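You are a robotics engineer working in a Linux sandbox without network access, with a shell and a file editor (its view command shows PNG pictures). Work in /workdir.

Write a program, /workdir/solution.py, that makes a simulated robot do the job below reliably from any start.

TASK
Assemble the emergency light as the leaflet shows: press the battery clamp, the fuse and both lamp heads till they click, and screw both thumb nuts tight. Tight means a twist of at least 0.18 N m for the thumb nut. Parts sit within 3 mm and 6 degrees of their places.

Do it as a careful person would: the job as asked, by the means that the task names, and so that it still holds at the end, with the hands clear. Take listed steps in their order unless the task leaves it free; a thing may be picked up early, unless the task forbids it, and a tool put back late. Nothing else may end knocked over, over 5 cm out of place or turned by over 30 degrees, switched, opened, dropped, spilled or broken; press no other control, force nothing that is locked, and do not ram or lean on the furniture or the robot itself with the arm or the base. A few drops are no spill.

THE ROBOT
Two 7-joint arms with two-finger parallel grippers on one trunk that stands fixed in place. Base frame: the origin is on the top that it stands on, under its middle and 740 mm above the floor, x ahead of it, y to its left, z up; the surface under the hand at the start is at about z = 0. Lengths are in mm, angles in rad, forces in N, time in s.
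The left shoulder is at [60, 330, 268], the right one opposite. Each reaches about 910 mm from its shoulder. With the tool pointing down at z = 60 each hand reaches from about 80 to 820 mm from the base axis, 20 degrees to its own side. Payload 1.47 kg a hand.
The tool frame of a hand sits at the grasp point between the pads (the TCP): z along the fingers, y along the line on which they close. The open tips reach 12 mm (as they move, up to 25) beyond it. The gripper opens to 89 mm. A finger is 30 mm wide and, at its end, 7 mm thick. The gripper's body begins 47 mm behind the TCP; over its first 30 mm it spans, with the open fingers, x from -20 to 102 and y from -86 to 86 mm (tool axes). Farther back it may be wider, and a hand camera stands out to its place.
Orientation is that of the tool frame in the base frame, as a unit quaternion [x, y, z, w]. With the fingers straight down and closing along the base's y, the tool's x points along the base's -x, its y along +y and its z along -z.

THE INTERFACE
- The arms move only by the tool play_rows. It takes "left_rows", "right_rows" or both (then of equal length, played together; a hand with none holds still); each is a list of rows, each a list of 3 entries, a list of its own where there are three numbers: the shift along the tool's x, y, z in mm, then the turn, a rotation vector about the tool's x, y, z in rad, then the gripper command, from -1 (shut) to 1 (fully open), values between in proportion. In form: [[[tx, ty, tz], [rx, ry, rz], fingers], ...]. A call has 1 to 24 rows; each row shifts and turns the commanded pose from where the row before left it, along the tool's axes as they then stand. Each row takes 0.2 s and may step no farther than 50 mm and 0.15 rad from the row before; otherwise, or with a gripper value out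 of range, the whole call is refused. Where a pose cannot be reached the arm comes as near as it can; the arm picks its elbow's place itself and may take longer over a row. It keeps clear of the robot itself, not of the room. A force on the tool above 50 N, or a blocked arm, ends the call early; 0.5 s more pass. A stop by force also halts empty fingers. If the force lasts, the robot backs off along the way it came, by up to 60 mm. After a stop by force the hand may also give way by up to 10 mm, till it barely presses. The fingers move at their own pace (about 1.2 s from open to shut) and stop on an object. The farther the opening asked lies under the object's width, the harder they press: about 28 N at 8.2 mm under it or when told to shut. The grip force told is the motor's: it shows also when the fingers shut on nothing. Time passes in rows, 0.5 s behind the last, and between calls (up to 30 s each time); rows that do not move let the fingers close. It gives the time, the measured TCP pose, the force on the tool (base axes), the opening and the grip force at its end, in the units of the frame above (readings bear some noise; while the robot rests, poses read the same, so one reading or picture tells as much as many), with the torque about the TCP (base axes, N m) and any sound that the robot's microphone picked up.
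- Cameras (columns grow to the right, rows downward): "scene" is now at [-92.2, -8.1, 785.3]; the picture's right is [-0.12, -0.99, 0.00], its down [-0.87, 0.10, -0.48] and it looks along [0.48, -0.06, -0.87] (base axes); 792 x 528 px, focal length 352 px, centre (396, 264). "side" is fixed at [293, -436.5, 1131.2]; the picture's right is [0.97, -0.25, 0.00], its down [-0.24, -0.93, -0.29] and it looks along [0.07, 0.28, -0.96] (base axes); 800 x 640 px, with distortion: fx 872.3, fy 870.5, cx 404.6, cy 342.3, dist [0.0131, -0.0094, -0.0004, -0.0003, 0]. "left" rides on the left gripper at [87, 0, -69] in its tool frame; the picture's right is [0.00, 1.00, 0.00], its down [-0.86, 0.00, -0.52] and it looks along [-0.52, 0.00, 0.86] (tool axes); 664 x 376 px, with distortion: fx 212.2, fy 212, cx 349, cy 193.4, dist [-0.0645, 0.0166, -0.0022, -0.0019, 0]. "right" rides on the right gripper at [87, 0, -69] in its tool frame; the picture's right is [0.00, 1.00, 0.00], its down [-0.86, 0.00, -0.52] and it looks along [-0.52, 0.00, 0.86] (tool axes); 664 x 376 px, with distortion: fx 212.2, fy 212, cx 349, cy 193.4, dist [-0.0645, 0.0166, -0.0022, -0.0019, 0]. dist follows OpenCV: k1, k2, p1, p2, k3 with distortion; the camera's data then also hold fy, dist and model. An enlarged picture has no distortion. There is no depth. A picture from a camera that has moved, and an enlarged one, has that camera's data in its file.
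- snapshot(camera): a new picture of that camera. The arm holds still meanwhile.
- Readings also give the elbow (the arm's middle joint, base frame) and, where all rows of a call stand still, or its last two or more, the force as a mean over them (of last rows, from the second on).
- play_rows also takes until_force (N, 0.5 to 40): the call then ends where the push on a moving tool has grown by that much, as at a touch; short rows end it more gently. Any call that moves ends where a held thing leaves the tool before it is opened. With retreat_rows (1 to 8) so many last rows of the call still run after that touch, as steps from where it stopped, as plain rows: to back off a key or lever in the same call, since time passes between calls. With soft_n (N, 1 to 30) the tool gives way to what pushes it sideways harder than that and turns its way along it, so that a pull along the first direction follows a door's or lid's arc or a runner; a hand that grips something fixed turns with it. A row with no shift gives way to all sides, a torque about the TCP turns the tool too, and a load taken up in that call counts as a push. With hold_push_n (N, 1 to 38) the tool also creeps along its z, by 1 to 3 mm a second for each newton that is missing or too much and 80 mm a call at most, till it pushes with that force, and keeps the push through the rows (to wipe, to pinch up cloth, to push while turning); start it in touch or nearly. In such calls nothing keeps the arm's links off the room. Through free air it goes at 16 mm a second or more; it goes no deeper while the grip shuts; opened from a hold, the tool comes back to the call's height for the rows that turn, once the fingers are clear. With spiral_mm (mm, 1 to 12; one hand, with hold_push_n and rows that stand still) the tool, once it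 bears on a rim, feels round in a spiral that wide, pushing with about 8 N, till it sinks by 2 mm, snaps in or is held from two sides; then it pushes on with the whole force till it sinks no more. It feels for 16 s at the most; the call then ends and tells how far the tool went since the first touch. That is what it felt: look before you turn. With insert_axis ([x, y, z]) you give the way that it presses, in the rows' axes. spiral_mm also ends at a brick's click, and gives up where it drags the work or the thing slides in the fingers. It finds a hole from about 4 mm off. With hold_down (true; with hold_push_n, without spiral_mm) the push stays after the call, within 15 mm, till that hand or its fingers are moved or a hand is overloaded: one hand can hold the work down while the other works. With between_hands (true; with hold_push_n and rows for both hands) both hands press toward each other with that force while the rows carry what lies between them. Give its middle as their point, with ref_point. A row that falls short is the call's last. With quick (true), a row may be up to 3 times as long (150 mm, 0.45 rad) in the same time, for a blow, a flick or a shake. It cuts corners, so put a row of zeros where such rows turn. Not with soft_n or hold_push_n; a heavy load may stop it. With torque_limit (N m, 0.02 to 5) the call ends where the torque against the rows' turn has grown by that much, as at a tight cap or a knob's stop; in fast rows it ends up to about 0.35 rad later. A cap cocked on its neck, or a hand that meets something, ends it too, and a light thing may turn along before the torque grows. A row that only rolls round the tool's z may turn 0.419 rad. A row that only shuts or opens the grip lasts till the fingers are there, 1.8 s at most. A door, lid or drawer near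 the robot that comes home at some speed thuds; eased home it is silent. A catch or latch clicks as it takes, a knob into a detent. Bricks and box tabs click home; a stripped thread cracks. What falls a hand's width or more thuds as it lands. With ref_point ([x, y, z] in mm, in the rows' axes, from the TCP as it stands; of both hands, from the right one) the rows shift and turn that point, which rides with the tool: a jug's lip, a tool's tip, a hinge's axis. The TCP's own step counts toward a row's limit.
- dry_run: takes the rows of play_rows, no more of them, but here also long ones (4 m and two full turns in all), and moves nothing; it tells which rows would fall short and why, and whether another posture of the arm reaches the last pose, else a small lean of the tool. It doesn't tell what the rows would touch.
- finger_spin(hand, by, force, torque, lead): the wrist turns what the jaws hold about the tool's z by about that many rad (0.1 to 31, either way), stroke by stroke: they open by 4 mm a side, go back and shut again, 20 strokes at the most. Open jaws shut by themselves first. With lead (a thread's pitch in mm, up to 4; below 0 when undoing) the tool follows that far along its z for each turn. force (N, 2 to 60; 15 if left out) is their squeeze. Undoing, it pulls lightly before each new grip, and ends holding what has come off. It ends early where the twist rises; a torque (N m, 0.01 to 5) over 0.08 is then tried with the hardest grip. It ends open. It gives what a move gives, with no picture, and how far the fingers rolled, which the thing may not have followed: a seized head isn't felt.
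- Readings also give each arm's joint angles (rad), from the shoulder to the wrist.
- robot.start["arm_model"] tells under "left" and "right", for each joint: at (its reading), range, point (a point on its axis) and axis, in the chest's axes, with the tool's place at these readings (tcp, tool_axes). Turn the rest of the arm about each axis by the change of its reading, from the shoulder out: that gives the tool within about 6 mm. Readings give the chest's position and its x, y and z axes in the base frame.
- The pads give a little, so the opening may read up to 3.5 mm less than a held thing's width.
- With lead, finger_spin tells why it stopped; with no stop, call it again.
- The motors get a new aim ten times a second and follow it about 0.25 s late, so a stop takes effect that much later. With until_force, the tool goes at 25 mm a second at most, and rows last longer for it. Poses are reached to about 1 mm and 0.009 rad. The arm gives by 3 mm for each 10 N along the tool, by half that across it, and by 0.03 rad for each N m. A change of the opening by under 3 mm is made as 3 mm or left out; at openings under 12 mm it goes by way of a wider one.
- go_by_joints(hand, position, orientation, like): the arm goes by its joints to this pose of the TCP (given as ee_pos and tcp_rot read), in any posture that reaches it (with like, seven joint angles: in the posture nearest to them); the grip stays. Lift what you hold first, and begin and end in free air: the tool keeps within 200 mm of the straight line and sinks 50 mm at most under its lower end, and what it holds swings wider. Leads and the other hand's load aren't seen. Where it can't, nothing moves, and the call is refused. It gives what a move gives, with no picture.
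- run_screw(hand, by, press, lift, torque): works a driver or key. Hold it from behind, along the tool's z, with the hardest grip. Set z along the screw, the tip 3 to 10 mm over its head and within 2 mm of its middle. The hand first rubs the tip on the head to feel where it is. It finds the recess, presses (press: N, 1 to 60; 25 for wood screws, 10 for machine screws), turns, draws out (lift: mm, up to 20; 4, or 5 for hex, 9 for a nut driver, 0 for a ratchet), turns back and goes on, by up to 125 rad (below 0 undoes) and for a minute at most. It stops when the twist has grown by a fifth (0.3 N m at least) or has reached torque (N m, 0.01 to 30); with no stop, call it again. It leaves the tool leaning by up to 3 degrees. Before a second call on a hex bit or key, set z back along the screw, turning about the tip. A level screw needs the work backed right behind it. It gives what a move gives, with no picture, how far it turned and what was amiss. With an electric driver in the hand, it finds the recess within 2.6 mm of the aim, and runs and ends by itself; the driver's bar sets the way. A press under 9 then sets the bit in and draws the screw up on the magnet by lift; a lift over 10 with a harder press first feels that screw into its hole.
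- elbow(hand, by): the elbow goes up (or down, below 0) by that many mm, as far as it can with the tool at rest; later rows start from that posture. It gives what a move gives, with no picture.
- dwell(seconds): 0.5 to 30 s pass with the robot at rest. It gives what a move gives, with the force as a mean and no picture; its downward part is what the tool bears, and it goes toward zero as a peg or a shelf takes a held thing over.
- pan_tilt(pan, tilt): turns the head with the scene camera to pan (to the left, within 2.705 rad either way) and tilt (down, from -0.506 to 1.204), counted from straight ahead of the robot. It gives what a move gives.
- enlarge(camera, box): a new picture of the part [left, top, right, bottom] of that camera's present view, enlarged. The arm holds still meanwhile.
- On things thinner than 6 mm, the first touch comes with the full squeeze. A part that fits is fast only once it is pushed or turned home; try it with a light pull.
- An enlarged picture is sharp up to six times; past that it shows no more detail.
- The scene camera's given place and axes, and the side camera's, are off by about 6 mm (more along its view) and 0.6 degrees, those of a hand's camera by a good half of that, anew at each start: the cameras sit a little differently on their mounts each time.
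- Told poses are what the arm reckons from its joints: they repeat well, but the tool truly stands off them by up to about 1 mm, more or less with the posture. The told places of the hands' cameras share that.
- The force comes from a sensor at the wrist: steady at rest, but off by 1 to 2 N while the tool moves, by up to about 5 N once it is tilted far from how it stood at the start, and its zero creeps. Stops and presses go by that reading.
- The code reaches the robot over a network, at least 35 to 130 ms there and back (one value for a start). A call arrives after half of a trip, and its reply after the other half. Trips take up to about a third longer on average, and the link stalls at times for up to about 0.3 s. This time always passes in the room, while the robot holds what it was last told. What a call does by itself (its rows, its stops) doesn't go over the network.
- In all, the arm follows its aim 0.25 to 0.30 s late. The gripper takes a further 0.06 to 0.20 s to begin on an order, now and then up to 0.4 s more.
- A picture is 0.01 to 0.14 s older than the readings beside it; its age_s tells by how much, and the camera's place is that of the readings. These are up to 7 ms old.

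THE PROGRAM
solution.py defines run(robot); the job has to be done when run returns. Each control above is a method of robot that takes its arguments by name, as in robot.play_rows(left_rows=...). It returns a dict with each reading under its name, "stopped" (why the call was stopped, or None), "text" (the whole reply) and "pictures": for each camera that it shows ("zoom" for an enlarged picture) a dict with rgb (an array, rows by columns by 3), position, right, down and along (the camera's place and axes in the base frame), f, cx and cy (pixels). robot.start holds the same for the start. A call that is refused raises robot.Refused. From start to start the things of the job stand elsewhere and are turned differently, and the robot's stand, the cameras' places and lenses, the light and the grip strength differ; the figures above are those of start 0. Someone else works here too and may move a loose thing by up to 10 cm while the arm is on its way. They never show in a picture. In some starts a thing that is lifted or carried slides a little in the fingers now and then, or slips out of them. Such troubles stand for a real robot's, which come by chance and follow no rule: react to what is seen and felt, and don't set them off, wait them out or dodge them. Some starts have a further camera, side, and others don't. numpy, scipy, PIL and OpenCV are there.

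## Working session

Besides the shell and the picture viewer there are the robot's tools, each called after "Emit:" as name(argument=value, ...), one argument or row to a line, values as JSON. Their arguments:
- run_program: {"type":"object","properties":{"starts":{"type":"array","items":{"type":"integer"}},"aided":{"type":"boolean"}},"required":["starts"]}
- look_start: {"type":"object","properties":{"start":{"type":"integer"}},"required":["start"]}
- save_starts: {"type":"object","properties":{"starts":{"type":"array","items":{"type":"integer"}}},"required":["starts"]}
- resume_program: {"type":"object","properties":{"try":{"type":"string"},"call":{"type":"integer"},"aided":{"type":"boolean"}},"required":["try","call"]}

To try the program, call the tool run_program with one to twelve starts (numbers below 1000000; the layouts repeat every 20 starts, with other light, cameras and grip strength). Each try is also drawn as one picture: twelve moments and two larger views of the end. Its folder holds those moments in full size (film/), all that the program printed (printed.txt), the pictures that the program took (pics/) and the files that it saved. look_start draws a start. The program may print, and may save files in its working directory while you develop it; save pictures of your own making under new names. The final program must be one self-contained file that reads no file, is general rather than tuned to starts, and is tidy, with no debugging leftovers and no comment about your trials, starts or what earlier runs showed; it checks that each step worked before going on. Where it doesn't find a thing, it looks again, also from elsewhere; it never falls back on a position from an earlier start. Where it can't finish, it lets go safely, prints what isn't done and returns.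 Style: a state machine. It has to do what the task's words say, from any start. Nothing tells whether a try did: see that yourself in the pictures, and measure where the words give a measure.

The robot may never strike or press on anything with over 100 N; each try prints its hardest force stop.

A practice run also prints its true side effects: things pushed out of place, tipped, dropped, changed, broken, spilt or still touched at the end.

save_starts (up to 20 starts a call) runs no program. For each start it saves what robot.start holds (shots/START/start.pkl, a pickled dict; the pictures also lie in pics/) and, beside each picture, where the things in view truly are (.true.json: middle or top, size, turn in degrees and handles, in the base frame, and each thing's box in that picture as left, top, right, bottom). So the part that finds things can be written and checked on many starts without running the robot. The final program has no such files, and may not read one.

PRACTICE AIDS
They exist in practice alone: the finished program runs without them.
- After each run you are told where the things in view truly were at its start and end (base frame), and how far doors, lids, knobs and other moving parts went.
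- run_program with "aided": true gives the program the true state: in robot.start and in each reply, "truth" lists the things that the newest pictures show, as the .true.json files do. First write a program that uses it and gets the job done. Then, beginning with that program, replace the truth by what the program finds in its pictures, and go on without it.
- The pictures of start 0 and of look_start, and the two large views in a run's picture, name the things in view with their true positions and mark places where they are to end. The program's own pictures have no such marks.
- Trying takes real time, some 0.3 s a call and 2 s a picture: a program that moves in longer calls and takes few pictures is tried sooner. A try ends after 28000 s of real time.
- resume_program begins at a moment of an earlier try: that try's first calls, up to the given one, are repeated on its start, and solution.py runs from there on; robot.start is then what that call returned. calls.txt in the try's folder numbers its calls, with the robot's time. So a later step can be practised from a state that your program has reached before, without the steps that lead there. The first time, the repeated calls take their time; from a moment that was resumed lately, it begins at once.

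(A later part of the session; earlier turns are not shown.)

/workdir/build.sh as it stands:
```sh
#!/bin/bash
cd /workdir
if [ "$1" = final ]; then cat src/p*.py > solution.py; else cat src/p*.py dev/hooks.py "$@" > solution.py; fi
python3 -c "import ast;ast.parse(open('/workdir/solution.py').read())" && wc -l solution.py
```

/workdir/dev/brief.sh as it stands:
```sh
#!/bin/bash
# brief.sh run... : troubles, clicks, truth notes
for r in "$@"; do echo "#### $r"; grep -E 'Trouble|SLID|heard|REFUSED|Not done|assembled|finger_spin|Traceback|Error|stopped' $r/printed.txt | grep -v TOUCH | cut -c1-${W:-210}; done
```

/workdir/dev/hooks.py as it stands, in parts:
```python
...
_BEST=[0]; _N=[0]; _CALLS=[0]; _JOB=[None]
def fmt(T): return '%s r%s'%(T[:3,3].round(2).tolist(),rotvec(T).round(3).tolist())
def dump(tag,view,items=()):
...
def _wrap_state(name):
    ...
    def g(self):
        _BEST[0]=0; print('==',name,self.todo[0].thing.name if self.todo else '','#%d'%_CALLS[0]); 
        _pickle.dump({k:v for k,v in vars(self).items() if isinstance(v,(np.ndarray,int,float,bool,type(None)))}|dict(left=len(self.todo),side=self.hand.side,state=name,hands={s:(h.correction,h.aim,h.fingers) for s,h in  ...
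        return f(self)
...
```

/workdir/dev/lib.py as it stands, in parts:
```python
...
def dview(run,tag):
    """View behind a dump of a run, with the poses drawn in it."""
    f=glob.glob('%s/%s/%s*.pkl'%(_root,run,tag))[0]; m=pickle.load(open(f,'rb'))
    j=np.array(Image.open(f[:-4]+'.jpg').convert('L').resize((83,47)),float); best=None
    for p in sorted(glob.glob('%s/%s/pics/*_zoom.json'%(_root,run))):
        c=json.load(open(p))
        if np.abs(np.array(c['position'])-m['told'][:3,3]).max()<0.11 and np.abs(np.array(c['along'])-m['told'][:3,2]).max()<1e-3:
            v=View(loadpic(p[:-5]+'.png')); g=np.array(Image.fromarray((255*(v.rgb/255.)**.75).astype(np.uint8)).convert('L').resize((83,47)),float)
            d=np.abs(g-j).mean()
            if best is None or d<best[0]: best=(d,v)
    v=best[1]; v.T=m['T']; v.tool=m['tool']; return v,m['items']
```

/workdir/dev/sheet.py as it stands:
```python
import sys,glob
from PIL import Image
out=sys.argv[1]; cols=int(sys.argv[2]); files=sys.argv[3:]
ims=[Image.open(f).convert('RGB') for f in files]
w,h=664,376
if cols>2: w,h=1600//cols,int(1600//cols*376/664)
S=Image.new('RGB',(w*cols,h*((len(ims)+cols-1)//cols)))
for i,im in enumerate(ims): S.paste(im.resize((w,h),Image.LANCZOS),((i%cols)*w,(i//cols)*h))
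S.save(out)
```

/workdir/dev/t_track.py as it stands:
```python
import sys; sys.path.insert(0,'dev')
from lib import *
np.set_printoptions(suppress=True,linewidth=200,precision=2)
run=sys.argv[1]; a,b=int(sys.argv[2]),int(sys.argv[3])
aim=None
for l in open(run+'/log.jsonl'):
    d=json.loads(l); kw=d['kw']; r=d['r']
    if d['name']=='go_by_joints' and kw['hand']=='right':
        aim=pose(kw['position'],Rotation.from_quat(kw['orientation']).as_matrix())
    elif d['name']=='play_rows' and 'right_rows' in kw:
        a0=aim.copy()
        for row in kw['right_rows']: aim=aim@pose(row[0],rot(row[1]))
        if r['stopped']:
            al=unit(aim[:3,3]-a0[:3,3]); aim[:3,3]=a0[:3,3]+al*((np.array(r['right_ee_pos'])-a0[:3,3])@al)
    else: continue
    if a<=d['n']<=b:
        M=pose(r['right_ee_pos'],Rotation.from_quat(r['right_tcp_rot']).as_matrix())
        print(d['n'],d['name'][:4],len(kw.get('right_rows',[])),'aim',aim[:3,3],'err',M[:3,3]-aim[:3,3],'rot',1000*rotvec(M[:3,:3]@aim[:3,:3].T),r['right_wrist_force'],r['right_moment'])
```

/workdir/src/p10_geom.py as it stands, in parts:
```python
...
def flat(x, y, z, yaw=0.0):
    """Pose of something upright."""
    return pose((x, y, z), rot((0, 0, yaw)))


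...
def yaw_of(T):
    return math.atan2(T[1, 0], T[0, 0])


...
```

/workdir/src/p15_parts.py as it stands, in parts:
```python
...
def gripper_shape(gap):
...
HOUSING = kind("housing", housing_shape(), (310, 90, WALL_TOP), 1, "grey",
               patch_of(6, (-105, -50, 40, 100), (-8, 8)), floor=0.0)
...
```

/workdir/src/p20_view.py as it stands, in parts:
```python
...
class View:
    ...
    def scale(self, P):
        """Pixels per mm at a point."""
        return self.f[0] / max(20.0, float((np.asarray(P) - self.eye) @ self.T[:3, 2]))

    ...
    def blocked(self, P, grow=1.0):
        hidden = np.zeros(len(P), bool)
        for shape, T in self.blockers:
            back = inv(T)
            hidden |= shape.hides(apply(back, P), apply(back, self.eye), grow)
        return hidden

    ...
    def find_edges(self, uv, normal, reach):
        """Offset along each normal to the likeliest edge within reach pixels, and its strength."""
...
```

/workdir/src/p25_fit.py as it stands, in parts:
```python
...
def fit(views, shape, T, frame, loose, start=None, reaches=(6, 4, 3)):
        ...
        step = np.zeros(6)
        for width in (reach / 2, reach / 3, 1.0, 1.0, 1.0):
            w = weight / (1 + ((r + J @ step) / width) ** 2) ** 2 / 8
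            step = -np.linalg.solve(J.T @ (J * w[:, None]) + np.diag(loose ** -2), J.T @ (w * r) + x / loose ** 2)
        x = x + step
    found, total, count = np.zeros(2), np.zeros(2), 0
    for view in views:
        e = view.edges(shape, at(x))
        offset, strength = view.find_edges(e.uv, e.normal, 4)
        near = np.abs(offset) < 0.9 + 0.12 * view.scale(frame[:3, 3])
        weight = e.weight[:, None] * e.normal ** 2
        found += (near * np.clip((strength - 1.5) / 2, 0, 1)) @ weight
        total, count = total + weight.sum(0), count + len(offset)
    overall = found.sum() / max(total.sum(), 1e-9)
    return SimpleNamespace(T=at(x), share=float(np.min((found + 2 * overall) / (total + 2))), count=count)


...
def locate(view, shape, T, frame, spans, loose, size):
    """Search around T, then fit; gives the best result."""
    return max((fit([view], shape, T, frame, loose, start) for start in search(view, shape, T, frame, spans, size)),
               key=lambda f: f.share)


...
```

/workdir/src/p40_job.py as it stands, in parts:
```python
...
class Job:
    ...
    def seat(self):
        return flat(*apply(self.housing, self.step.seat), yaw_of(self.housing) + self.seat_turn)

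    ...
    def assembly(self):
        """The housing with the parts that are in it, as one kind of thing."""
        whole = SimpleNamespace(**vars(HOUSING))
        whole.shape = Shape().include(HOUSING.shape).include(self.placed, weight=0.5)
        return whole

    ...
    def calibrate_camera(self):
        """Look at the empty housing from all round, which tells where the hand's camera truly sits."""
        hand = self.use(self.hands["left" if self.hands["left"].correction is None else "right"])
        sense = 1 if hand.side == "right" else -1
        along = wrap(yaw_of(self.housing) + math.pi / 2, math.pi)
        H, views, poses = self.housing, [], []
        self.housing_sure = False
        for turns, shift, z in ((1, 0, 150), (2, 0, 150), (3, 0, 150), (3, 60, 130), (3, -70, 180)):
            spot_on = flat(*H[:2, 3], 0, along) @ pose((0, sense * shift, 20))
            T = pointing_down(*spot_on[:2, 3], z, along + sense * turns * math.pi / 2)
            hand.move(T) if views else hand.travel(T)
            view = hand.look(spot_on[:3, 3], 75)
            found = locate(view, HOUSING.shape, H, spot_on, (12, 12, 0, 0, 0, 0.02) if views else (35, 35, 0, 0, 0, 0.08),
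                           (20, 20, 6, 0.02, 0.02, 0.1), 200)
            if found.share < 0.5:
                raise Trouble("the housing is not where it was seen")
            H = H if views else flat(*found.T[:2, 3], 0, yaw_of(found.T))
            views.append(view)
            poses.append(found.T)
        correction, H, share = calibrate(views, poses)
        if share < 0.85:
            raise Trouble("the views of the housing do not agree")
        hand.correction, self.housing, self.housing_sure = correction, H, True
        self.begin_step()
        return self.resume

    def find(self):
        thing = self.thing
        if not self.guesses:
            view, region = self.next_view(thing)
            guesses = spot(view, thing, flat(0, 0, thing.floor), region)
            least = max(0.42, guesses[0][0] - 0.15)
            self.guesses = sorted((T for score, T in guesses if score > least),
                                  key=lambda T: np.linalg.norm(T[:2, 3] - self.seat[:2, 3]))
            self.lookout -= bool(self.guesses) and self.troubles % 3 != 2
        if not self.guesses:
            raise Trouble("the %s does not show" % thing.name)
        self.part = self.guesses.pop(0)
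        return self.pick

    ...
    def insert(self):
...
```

View /workdir/tmp/s.png

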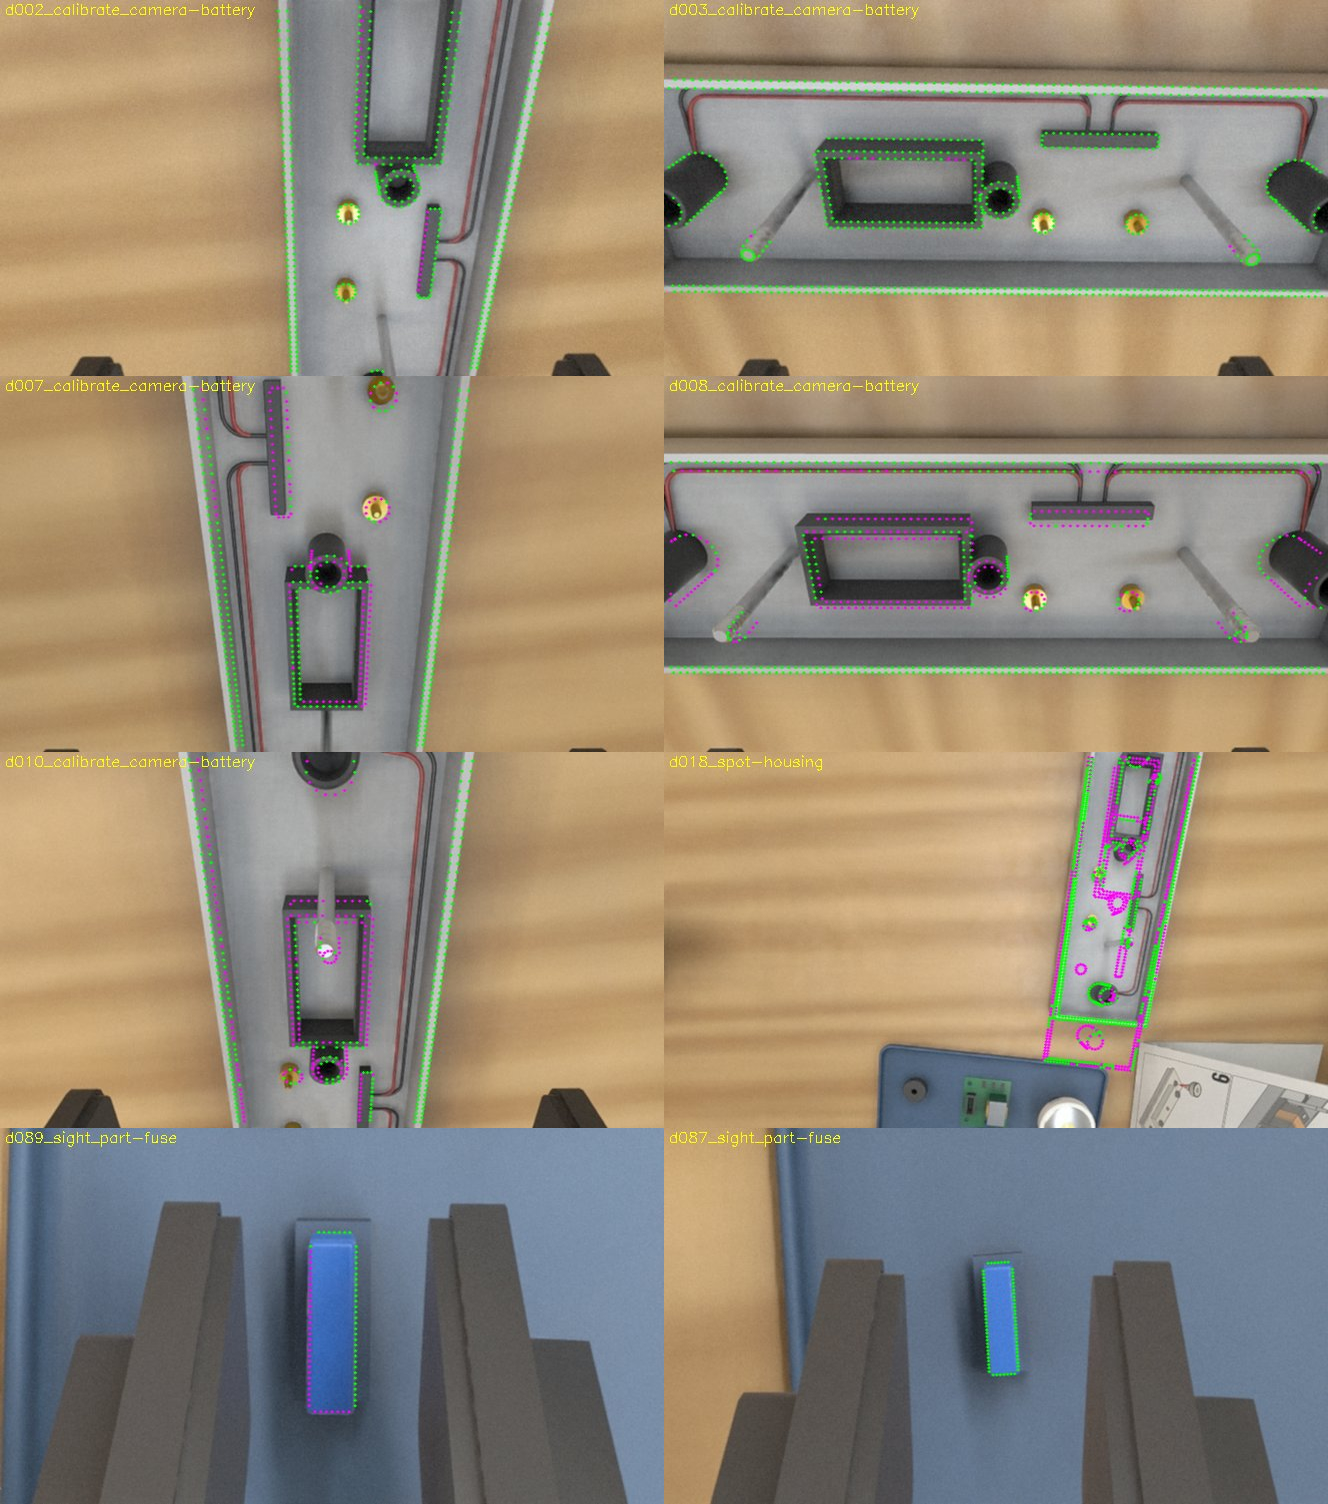

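```bash
cd /workdir; R=runs/007_start1; awk '/== find test plunger/{f=1} f' $R/printed.txt | grep -E 'share|spot' | grep -v 'fit/sight_part' | sed -E 's/ at \[[^]]*\]//; s/ [0-9.]+s$//' | cut -c1-150
```

```text
  spot test plunger [(0.71, [430.0, -389.0, 5.0], 0.0), (0.38, [423.0, -380.0, 5.0], 0.0), (0.18, [558.0, -373.0, 5.0], 0.0)] d080
  locate/sight_part d [0.37, -0.32, 0.08] r[0.001, 0.001, -0.0] share 0.78 n88 d082
  fit/sight_held d [0.06, -0.26, -0.23] r[-0.002, -0.009, 0.0] share 0.68 n103 d084
  locate/sight_housing d [0.0, 0.41, 0.03] r[0.001, 0.0, 0.002] share 0.87 n930 d085
  fit/sight_housing d [0.06, -0.01, 0.02] r[0.0, 0.0, -0.001] share 1.00 n217 d086
  fit/sight_held d [-0.01, 0.12, -0.03] r[0.003, 0.001, -0.0] share 0.61 n118 d087
  locate/sight_housing d [-0.11, -0.32, 0.0] r[0.0, 0.0, 0.0] share 0.86 n452 d088
  fit/sight_housing d [-0.02, 0.01, 0.01] r[0.0, 0.0, -0.0] share 0.95 n202 d089
  locate/sight_housing d [0.07, 0.34, 0.06] r[0.0, -0.0, 0.001] share 0.88 n924 d090
  fit/sight_housing d [0.01, -0.02, 0.03] r[0.0, -0.0, -0.001] share 0.98 n210 d091
  fit/check d [-1.04, -0.1, 0.77] r[0.004, 0.007, -0.0] share 0.96 n178 d092
  fit/check d [-1.04, -0.1, 0.77] r[0.004, 0.007, -0.0] share 0.96 n178 d093
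  spot cover [(0.78, [388.0, 258.0, 0.0], 3.05), (0.49, [426.0, 256.0, 0.0], 3.08), (0.45, [350.0, 262.0, 0.0], 3.05)] d094
  locate/sight_part d [5.7, -6.27, 0.11] r[-0.001, 0.0, 0.009] share 0.82 n463 d096
  fit/sight_held d [-0.29, -0.03, 0.04] r[0.0, -0.004, -0.002] share 0.92 n214 d098
  locate/sight_housing d [0.66, -0.02, -0.08] r[-0.0, 0.0, -0.003] share 0.85 n1247 d099
  fit/sight_housing d [-0.01, -0.05, -0.0] r[-0.0, 0.0, -0.0] share 0.90 n288 d100
  fit/sight_held d [0.03, -0.06, 0.02] r[0.0, -0.0, -0.001] share 0.94 n214 d101
  locate/sight_housing d [0.19, 0.25, 0.01] r[-0.0, -0.0, 0.001] share 0.80 n86 d102
  fit/sight_housing d [-0.02, -0.0, 0.0] r[0.0, -0.0, 0.0] share 0.76 n54 d103
  fit/check d [-0.05, -0.5, 0.05] r[0.0, -0.002, 0.0] share 0.87 n713 d104
  fit/check d [-0.04, -0.5, 0.04] r[0.0, -0.002, 0.0] share 0.87 n713 d105
  fit/check d [-0.04, -0.5, 0.04] r[0.0, -0.002, 0.0] share 0.87 n713 d106
  fit/check d [-0.06, -0.5, 0.03] r[0.0, -0.001, 0.0] share 0.88 n713 d107
  spot thumb nut [(0.63, [292.0, -270.0, 4.0], 0.0), (0.61, [302.0, -201.0, 4.0], 0.0), (0.26, [314.0, -441.0, 4.0], 0.0)] d108
  locate/sight_part d [-0.54, -0.88, 0.06] r[0.0, 0.0, -0.0] share 0.88 n153 d110
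  fit/sight_held d [0.01, -0.24, -0.25] r[0.001, 0.003, -0.0] share 0.98 n153 d112
  locate/sight_housing d [-1.32, -0.96, -0.1] r[-0.0, -0.0, 0.002] share 0.77 n229 d113
  fit/sight_housing d [0.32, 0.3, 0.01] r[-0.0, 0.0, -0.0] share 0.76 n39 d114
  fit/sight_held d [0.09, 0.01, -0.11] r[0.0, 0.003, 0.0] share 0.98 n153 d115
  locate/sight_housing d [-0.47, -0.09, -0.03] r[-0.0, -0.0, 0.002] share 0.82 n189 d116
  fit/sight_housing d [0.0, 0.11, -0.0] r[-0.0, 0.0, -0.0] share 0.50 n6 d117
  locate/sight_housing d [0.12, -0.34, 0.02] r[-0.0, 0.0, -0.0] share 0.86 n310 d118
  fit/sight_housing d [0.09, 0.14, -0.01] r[-0.0, 0.0, -0.0] share 0.62 n31 d119
  fit/check d [0.43, 0.56, 0.13] r[0.006, -0.004, 0.0] share 0.68 n266 d120
  fit/check d [0.42, 0.56, 0.13] r[0.006, -0.003, -0.0] share 0.69 n266 d121
  fit/check d [0.41, 0.58, 0.13] r[0.006, -0.003, -0.0] share 0.69 n266 d122
  spot thumb nut [(0.62, [292.0, -270.0, 4.0], 0.0), (0.25, [280.0, -442.0, 4.0], 0.0), (0.22, [430.0, -390.0, 4.0], 0.0)] d123
  locate/sight_part d [-0.19, -0.39, 0.05] r[0.0, 0.0, -0.0] share 0.90 n153 d125
  fit/sight_held d [0.0, -0.21, -0.16] r[0.0, 0.004, -0.0] share 0.97 n153 d127
  locate/sight_housing d [-0.26, -0.56, -0.06] r[-0.0, -0.0, -0.0] share 0.79 n195 d128
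  fit/sight_housing d [0.03, 0.23, 0.0] r[-0.0, 0.0, 0.0] share 0.27 n22 d129
  fit/sight_held d [0.09, -0.01, -0.02] r[0.0, 0.002, 0.0] share 0.93 n153 d130
  locate/sight_housing d [-0.39, -0.24, -0.07] r[-0.0, 0.0, -0.001] share 0.82 n103 d131
  fit/sight_housing d [-0.0, 0.08, -0.0] r[-0.0, -0.0, -0.0] share 0.67 n6 d132
  locate/sight_housing d [0.49, -0.16, -0.11] r[-0.0, 0.0, 0.002] share 0.73 n394 d133
  fit/sight_housing d [0.29, 0.27, -0.01] r[0.0, 0.0, 0.0] share 0.87 n31 d134
  fit/check d [0.47, 0.5, 0.3] r[0.007, -0.008, 0.0] share 0.73 n266 d135
  fit/check d [0.47, 0.5, 0.29] r[0.007, -0.008, -0.0] share 0.73 n266 d136
  fit/check d [0.4, 0.54, 0.25] r[0.008, -0.006, 0.0] share 0.78 n266 d137
  spot lamp head [(0.8, [440.0, -311.0, 4.0], 0.0), (0.79, [452.0, -226.0, 4.0], 0.0), (0.2, [484.0, -388.0, 4.0], 0.0)] d138
  locate/sight_part d [0.36, -0.02, -0.18] r[0.002, 0.002, 0.0] share 0.95 n249 d140
  fit/sight_held d [-0.0, -0.23, -0.06] r[0.003, -0.003, -0.0] share 0.91 n248 d142
  locate/sight_housing d [-0.14, 0.5, -0.08] r[0.0, -0.0, -0.003] share 0.69 n187 d143
  fit/sight_housing d [0.11, 0.18, 0.0] r[-0.0, 0.0, -0.0] share 0.56 n19 d144
  fit/sight_held d [0.02, -0.03, 0.02] r[0.001, 0.0, -0.0] share 0.85 n249 d145
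  locate/sight_housing d [-0.2, -0.15, -0.07] r[-0.0, -0.0, 0.0] share 0.89 n292 d146
  fit/sight_housing d [0.02, 0.03, 0.0] r[-0.0, 0.0, -0.0] share 0.16 n14 d147
  locate/sight_housing d [0.47, -0.17, 0.04] r[-0.0, -0.0, 0.0] share 0.85 n394 d148
  fit/sight_housing d [0.07, 0.08, 0.0] r[-0.0, 0.0, 0.0] share 0.91 n12 d149
  fit/check d [1.12, 0.51, -0.39] r[0.004, -0.009, -0.0] share 0.74 n498 d150
  spot lamp head [(0.81, [440.0, -311.0, 4.0], 0.0), (0.21, [484.0, -356.0, 4.0], 0.0), (0.2, [483.0, -388.0, 4.0], 0.0)] d151
  locate/sight_part d [-0.46, 0.2, -0.21] r[0.002, 0.002, 0.0] share 0.96 n249 d153
  fit/sight_held d [0.27, -0.25, -0.29] r[0.001, -0.001, -0.0] share 0.89 n248 d155
  locate/sight_housing d [-0.52, -0.2, -0.14] r[-0.0, 0.0, 0.0] share 0.64 n325 d156
  fit/sight_housing d [0.12, 0.18, 0.0] r[-0.0, 0.0, 0.0] share 0.52 n31 d157
  fit/sight_held d [0.05, 0.02, 0.0] r[0.001, 0.001, 0.0] share 0.88 n248 d158
  locate/sight_housing d [0.22, -0.32, -0.08] r[-0.0, 0.0, -0.002] share 0.79 n296 d159
  fit/sight_housing d [-0.02, 0.08, 0.0] r[-0.0, -0.0, -0.0] share 0.56 n25 d160
  locate/sight_housing d [0.08, -0.17, -0.07] r[-0.0, 0.0, 0.001] share 0.66 n271 d161
  fit/sight_housing d [-0.02, 0.08, -0.0] r[-0.0, -0.0, -0.0] share 0.83 n12 d162
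  fit/check d [0.64, 0.45, -0.07] r[0.003, -0.004, 0.0] share 0.89 n498 d163
  fit/check d [0.63, 0.45, -0.06] r[0.003, -0.004, 0.0] share 0.90 n498 d164
  fit/check d [0.73, 0.38, -0.16] r[0.001, -0.004, 0.0] share 0.90 n498 d165
```

```bash
cd /workdir; R=runs/007_start1; python3 dev/sheet.py tmp/s.png 3 $(for n in 082 084 087 096 098 099 101 102 107 113 115 116 122 131 143 145 146 156 161 163 137; do ls $R/d$n*.jpg; done)
```

```text
(no output)
```

View /workdir/tmp/s.png

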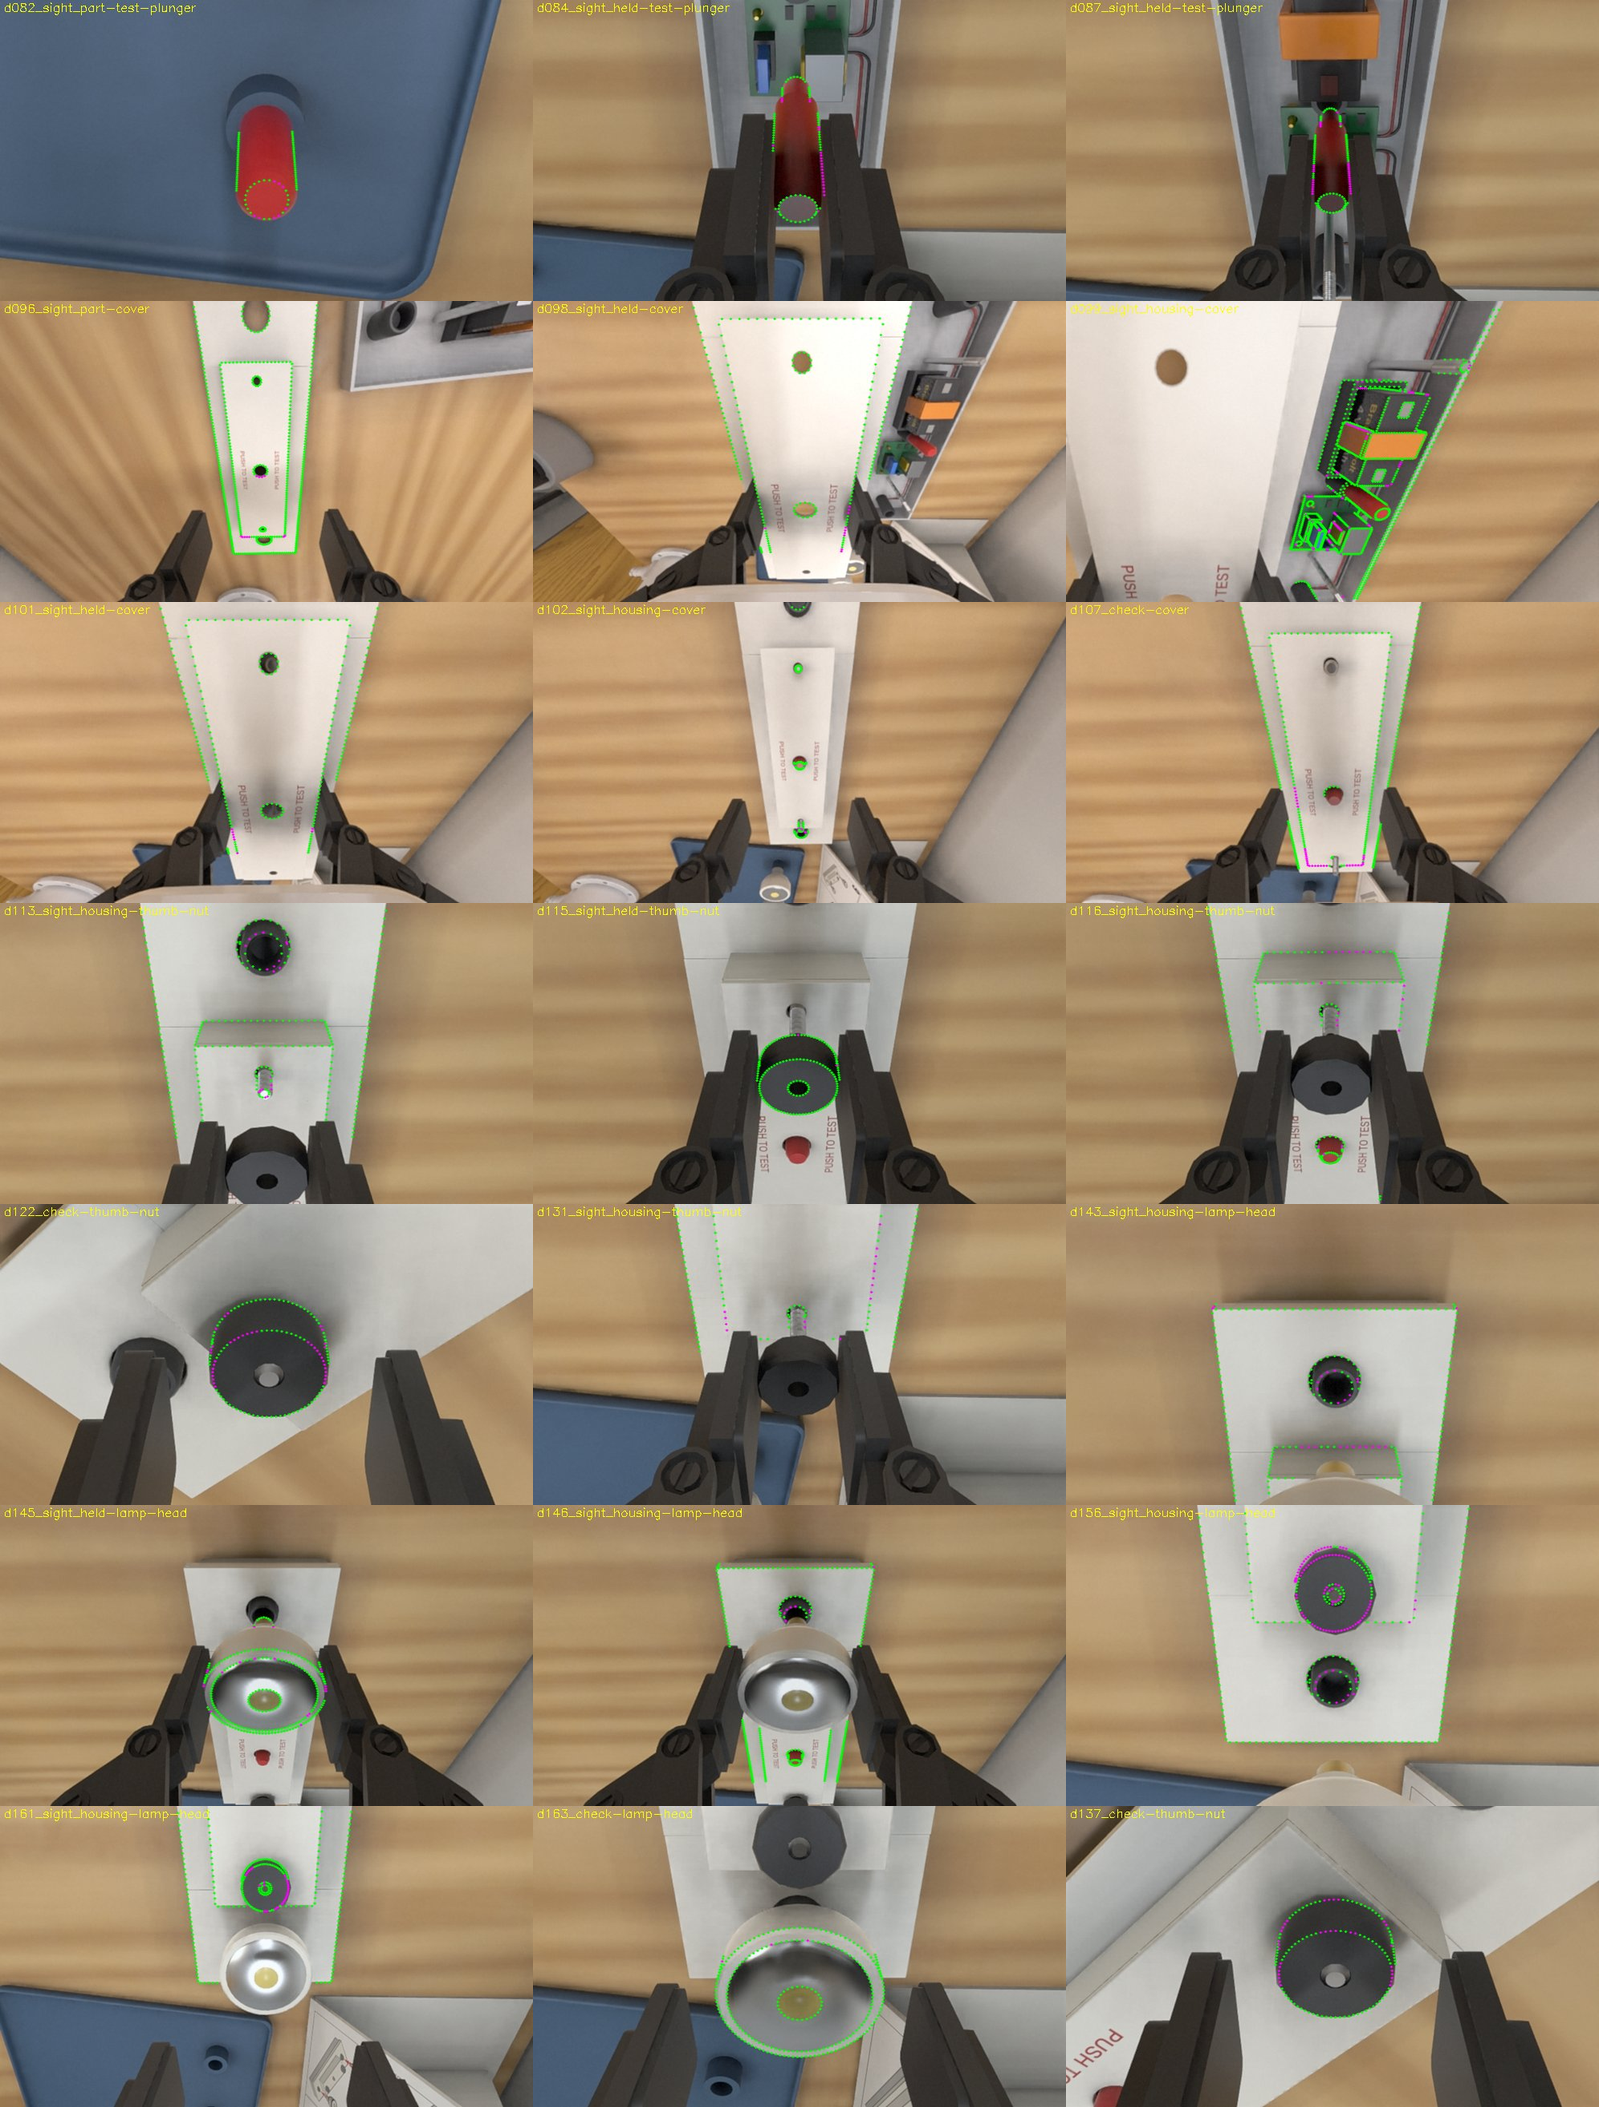

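```bash
cd /workdir; awk '/== check battery #/{f=1} /== check battery clamp/{f=0} f' runs/007_start1/printed.txt | grep -E 'check|sight_h|press|Trouble' | sed -E 's/ gap.*\/[0-9.]+ / /' | cut -c1-150 | head -64; python3 dev/t_track.py runs/007_start1 108 120
```

```text
== check battery #75
  locate/sight_housing d [-0.41, 0.31, -0.02] r[-0.0, 0.0, -0.0] at [495.5, 26.3, -0.0] share 0.88 n353 d022 0.1s
  fit/sight_housing d [0.0, -0.0, -0.0] r[-0.0, 0.0, -0.0] at [495.5, 26.3, -0.0] share 0.88 n353 d023 0.0s
  fit/check d [-0.08, 0.26, -0.08] r[0.017, -0.001, 0.002] share 0.82 n351 d024
  fit/check d [-0.01, 0.28, -0.14] r[0.018, -0.001, 0.002] share 0.82 n351 d025
  fit/check d [-0.03, 0.26, -0.13] r[0.017, -0.001, 0.002] share 0.82 n351 d026
  fit/check d [-0.02, 0.28, -0.13] r[0.018, -0.001, 0.002] share 0.82 n351 d027
  fit/sight_held d [0.21, 0.06, -0.26] r[-0.004, -0.002, -0.003] at [495.3, 66.3, 104.7] share 0.89 n149 d032 0.0s
  locate/sight_housing d [-0.26, -0.07, 0.04] r[0.0, -0.0, -0.0] at [495.5, 26.5, 0.0] share 0.89 n522 d033 0.2s
  fit/sight_housing d [0.06, 0.02, 0.02] r[-0.0, 0.0, 0.0] at [495.5, 26.5, 0.1] share 0.91 n290 d034 0.0s
  fit/sight_held d [0.08, -0.01, -0.11] r[-0.001, -0.003, -0.002] at [495.1, 66.1, 61.0] share 0.93 n149 d035 0.0s
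  locate/sight_housing d [0.16, -0.11, -0.06] r[0.0, -0.0, -0.001] at [495.4, 26.3, -0.1] share 0.88 n442 d036 0.2s
  fit/sight_housing d [0.09, 0.04, 0.0] r[-0.0, -0.0, 0.0] at [495.4, 26.2, -0.1] share 0.86 n224 d037 0.0s
   #105 t156 r rows/press p[494.3, 66.6, 91.2] F[0.1, -0.1, 0.3] 
   #106 t156 r rows/press p[495.5, 66.9, 89.6] F[0.2, -0.5, 0.4] 
   #107 t157 r rows/press p[494.2, 66.5, 87.9] F[-0.1, -0.4, 0.4] 
   #108 t158 r rows/press p[494.5, 66.4, 86.9] F[0.2, 0.0, 0.3] 
   #109 t159 r rows/press p[495.6, 66.9, 86.4] F[-0.7, -0.5, 3.0] 
   #110 t160 r rows/press p[494.1, 65.3, 86.2] F[0.2, -0.5, 5.3] 
   #111 t161 r rows/press p[494.4, 65.2, 86.2] F[0.0, -0.2, 5.9] 
   #112 t161 r rows/press p[494.4, 65.4, 86.2] F[0.1, -1.4, 7.6] 
   #113 t162 r rows/press p[494.4, 65.5, 86.2] F[0.1, -1.4, 7.5] 
   #114 t163 r rows/press p[494.6, 65.8, 86.0] F[0.2, -1.7, 8.8] 
   #115 t164 r rows/press p[495.2, 65.7, 86.6] F[0.4, 0.1, 0.3] 
Trouble in insert: the battery clamp stops 28.1 mm short
  fit/sight_held d [0.06, 0.01, 0.05] r[-0.001, 0.001, -0.002] at [494.5, 66.7, 105.1] share 0.91 n149 d038 0.0s
  locate/sight_housing d [-0.34, -0.02, 0.05] r[0.0, -0.0, -0.0] at [495.4, 26.5, 0.1] share 0.91 n521 d039 0.2s
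  fit/sight_housing d [0.1, 0.03, 0.01] r[-0.0, 0.0, 0.0] at [495.4, 26.4, 0.1] share 0.89 n293 d040 0.0s
  fit/sight_held d [0.07, -0.02, -0.15] r[-0.0, -0.002, -0.001] at [494.7, 66.7, 61.0] share 0.88 n149 d041 0.0s
  locate/sight_housing d [0.16, -0.08, -0.03] r[0.0, -0.0, -0.0] at [495.3, 26.3, -0.0] share 0.92 n439 d042 0.2s
  fit/sight_housing d [0.11, 0.04, 0.01] r[-0.0, 0.0, -0.0] at [495.4, 26.2, -0.0] share 0.86 n226 d043 0.0s
   #126 t177 r rows/press p[494.9, 66.5, 91.0] F[-0.1, -0.2, 0.1] 
   #127 t177 r rows/press p[494.7, 66.4, 89.8] F[-0.1, -0.4, 0.0] 
   #128 t178 r rows/press p[494.9, 66.6, 87.8] F[-0.1, -0.4, 0.4] 
   #129 t179 r rows/press p[494.6, 66.4, 86.6] F[0.0, -0.4, 0.3] 
   #130 t180 r rows/press p[494.5, 66.6, 85.5] F[-0.2, -0.6, 0.1] 
   #131 t181 r rows/press p[494.7, 67.3, 83.0] F[0.0, -0.2, 0.3] 
   #132 t182 r rows/press p[495.0, 66.3, 82.4] F[0.1, -0.1, 0.3] 
   #133 t182 r rows/press p[494.7, 66.4, 80.0] F[0.3, -0.4, 0.4] 
   #134 t183 r rows/press p[494.6, 67.2, 79.1] F[0.1, -0.1, 0.2] 
   #135 t184 r rows/press p[494.7, 66.2, 78.0] F[0.0, -0.2, 0.3] 
   #136 t185 r rows/press p[494.5, 67.5, 75.9] F[0.2, -0.2, 0.4] 
   #137 t186 r rows/press p[494.7, 66.2, 74.7] F[0.2, -0.2, 0.3] 
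   #138 t186 r rows/press p[494.5, 66.6, 72.5] F[0.1, 0.0, 0.2] 
   #139 t187 r rows/press p[494.7, 66.6, 71.5] F[0.0, -0.2, 0.5] 
   #140 t188 r rows/press p[494.9, 66.4, 70.4] F[0.0, -0.1, 0.2] 
   #141 t189 r rows/press p[494.5, 66.3, 68.3] F[0.0, -0.2, 0.4] 
   #142 t190 r rows/press p[494.5, 66.5, 67.2] F[0.2, 0.0, 0.3] 
   #143 t190 r rows/press p[494.5, 66.1, 66.1] F[0.2, -0.2, 0.2] 
   #144 t191 r rows/press p[494.8, 66.7, 63.9] F[0.0, 0.0, 0.4] 
   #145 t192 r rows/press p[494.9, 66.7, 62.7] F[0.0, -0.3, 0.2] 
   #146 t193 r rows/press p[495.1, 66.7, 60.2] F[0.0, -0.1, 0.5] 
   #147 t194 r rows/press p[495.1, 66.8, 59.7] F[-0.1, -0.5, 1.0] 
   #148 t194 r rows/press p[495.2, 66.8, 59.6] F[-0.4, -0.8, 2.8] 
   #149 t195 r rows/press p[494.7, 66.5, 59.6] F[1.0, 0.1, 4.8] 
   #150 t196 r rows/press p[494.3, 66.2, 59.5] F[1.4, 0.9, 5.5] 
   #151 t197 r rows/press p[494.2, 66.0, 59.4] F[2.2, 1.1, 7.7] 
   #152 t198 r rows/press p[494.3, 66.1, 59.4] F[1.0, -0.1, 10.7] 
   #153 t199 r rows/press p[494.1, 66.0, 59.3] F[1.3, 0.5, 13.2] 
   #154 t200 r rows/press p[494.2, 66.1, 59.2] F[-0.2, -0.9, 16.2] 
   #155 t200 r rows/press p[494.6, 66.5, 58.1] F[2.5, 1.9, 16.7] heard: snap
   #156 t202 r rows/press p[494.7, 66.7, 58.1] F[0.1, -0.4, 0.9] 
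108 play 1 aim [494.56  66.17  85.91] err [-0.06  0.23  0.99] rot [-3.06 -3.22  1.58] [0.2, 0.0, 0.3] [0.01, 0.03, 0.01]
109 play 1 aim [494.67  66.21  84.41] err [0.93 0.69 1.99] rot [-3.07 -3.23  4.41] [-0.7, -0.5, 3.0] [0.02, 0.08, 0.0]
110 play 1 aim [492.68  64.58  82.91] err [1.42 0.72 3.29] rot [ 1.16 -1.76  2.99] [0.2, -0.5, 5.3] [0.04, 0.01, 0.0]
111 play 1 aim [492.55  64.76  81.7 ] err [1.85 0.44 4.5 ] rot [ 2.59 -3.16  2.99] [0.0, -0.2, 5.9] [0.0, -0.04, 0.01]
112 play 1 aim [492.25  64.98  80.67] err [2.15 0.42 5.53] rot [-0.21 -6.02  1.58] [0.1, -1.4, 7.6] [-0.07, -0.06, -0.02]
113 play 1 aim [492.05  65.1   79.87] err [2.35 0.4  6.33] rot [-0.21 -6.02  1.58] [0.1, -1.4, 7.5] [-0.05, -0.06, -0.02]
114 play 1 aim [491.84  65.11  79.07] err [2.76 0.69 6.93] rot [-0.21 -6.02  1.58] [0.2, -1.7, 8.8] [-0.1, -0.1, -0.02]
115 play 2 aim [494.6  65.8  86. ] err [ 0.6 -0.1  0.6] rot [-0.28  2.47  1.6 ] [0.4, 0.1, 0.3] [0.0, 0.06, 0.0]
116 play 7 aim [494.6  65.8 110. ] err [ 0.5 -0.2  1. ] rot [-0.28  2.47  1.6 ] [0.0, 0.0, -0.2] [-0.01, 0.01, -0.01]
117 play 5 aim [494.6   65.8  141.37] err [-0.2  -0.1   1.13] rot [-0.28  2.47  1.6 ] [0.1, -0.1, 0.0] [0.02, 0.01, -0.01]
118 go_b 0 aim [494.72  66.47 141.37] err [-0.42  0.63 -0.17] rot [-0.29  2.46  4.43] [0.2, -0.3, 0.1] [0.05, 0.03, 0.0]
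119 play 1 aim [494.72  66.47 141.37] err [-0.32  0.53  0.03] rot [-0.28  2.47  1.6 ] [0.1, -0.3, 0.0] [0.05, 0.03, 0.0]
```

```bash
cd /workdir; cat > dev/ed.py <<'E'
def sub(f,a,b):
    f=f if '/' in f else [x for x in __import__('glob').glob('src/p*.py') if f in x][0]
    s=open(f).read(); assert s.count(a)==1,(f,a[:60],s.count(a)); open(f,'w').write(s.replace(a,b))
def between(f,a,b,new):
    f=f if '/' in f else [x for x in __import__('glob').glob('src/p*.py') if f in x][0]
    s=open(f).read(); i=s.index(a); j=s.index(b,i) if b else len(s); open(f,'w').write(s[:i]+new+s[j:])
E
python3 - <<'E'
import sys; sys.path.insert(0,'dev')
from ed import *
sub('fit','''        offset, strength = view.find_edges(e.uv, e.normal, 4)
        near = np.abs(offset) < 0.9 + 0.12 * view.scale(frame[:3, 3])
''','''        slack = 0.8 + 0.25 * view.scale(frame[:3, 3])
        offset, strength = view.find_edges(e.uv, e.normal, max(4.0, 1.6 * slack))
        near = np.clip(1.6 - np.abs(offset) / slack, 0, 1)
''')
sub('job','''            found = locate(view, HOUSING.shape, H, spot_on, (12, 12, 0, 0, 0, 0.02) if views else (35, 35, 0, 0, 0, 0.08),
                           (20, 20, 6, 0.02, 0.02, 0.1), 200)
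''','''            spans = (14, 14, 10, 0, 0, 0.02) if views else (45, 45, 10, 0, 0, 0.08)
            found = locate(view, HOUSING.shape, H, spot_on, spans, (20, 20, 10, 0.02, 0.02, 0.1), 200)
''')
sub('job','''            least = max(0.42, guesses[0][0] - 0.15)
            self.guesses = sorted((T for score, T in guesses if score > least),
                                  key=lambda T: np.linalg.norm(T[:2, 3] - self.seat[:2, 3]))
''','''            view.blockers = [(self.assembly().shape, self.housing)]
            guesses.sort(key=lambda guess: np.linalg.norm(guess[1][:2, 3] - self.seat[:2, 3]) / 1000 - guess[0])
            self.guesses = [T for score, T in guesses if score > 0.42 and not view.blocked(T[None, :3, 3])[0]]
''')
sub('dev/hooks.py',"def fmt(T):","""_TRACE=open('trace.txt','w'); _print=print
def print(*a):
    _print(*a,file=_TRACE,flush=True)
    s=' '.join(map(str,a))
    if s.startswith(('Trouble','Not done','The emerg')) or 'SLID' in s or 'TRUE now' in s and _JOB[0].at_state in('pick','carry','insert','find','back_off') or 'thud' in s or 'REFUSED' in s: _print('#%d'%_CALLS[0],s[:150])
def fmt(T):""")
sub('dev/hooks.py',"        _BEST[0]=0; print(","        self.at_state=name; _BEST[0]=0; print(")
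E
sed -i 's/printed.txt/trace.txt/' dev/brief.sh; ./build.sh
cat > tmp/t1.py <<'E'
import sys; sys.path.insert(0,'dev')
from lib import *
import time
np.set_printoptions(suppress=True,linewidth=200,precision=2)
for run,tags in (('runs/007_start3',('d002','d007','d008','d009','d010','d012')),):
  for tag in tags:
    v,items=dview(run,tag); v.blockers=[(gripper_shape(88),v.tool)]
    for dx in (0,1):
        first=tag in('d002','d007','d012')
        H=flat(498,77,0,math.radians(-96)); H=flat(*((np.array([-30,15,0]) if first else np.array([6,-5,0]))*dx+H[:3,3]),yaw_of(H)+0.04*dx*first)
        t=time.time()
        f=locate(v,HOUSING.shape,H,flat(*H[:2,3],20,0),(45,45,10,0,0,.08) if first else (14,14,10,0,0,.02),(20,20,10,.02,.02,.1),200)
        print(tag,f.T[:3,3],round(f.share,2),round(time.time()-t,1))
E
python3 tmp/t1.py
```

```text
1429 solution.pyTraceback (most recent call last):
  File "/workdir/tmp/t1.py", line 7, in <module>
    v,items=dview(run,tag); v.blockers=[(gripper_shape(88),v.tool)]
            ~~~~~^^^^^^^^^
  File "/workdir/dev/lib.py", line 33, in dview
    v=best[1]; v.T=m['T']; v.tool=m['tool']; return v,m['items']
      ~~~~^^^
TypeError: 'NoneType' object is not subscriptable
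```

```bash
cd /workdir; ls runs/007_start3/pics | head -8 | tr '\n' ' '; sed -i "s/m\['told'\]\[:3,3\]).max()<0.11/m['told'][:3,3]).max()<3/; s/v=best\[1\]; v.T=m\['T'\]/v=best[1]; v.told=m['told']; v.T=m['T']/" dev/lib.py; python3 tmp/t1.py
```

```text
000_left.json 000_left.png 000_right.json 000_right.png 000_scene.json 000_scene.png 000_side.json 000_side.png d002 [498.7   78.    -0.89] 0.92 1.1
d002 [498.7   78.01  -0.88] 0.92 1.0
d007 [499.32  72.59   7.49] 0.99 1.1
d007 [499.32  72.59   7.49] 0.99 0.6
d008 [501.95  78.34   7.35] 0.96 0.8
d008 [501.95  78.34   7.36] 0.96 0.8
d009 [496.34  80.84   7.46] 0.94 0.8
d009 [496.34  80.85   7.46] 0.94 0.6
d010 [496.41  80.94   7.52] 0.92 0.8
d010 [496.41  80.94   7.52] 0.92 0.6
d012 [499.43  72.64   7.58] 0.94 0.9
d012 [499.42  72.64   7.58] 0.94 0.8
```

```bash
cd /workdir; python3 - <<'E'
import sys; sys.path.insert(0,'dev')
from ed import *
sub('job','spans = (14, 14, 10, 0, 0, 0.02) if views else (45, 45, 10, 0, 0, 0.08)','spans = (18, 18, 13, 0, 0, 0.02) if views else (45, 45, 13, 0, 0, 0.08)')
E
./build.sh
```

```text
1429 solution.py
```

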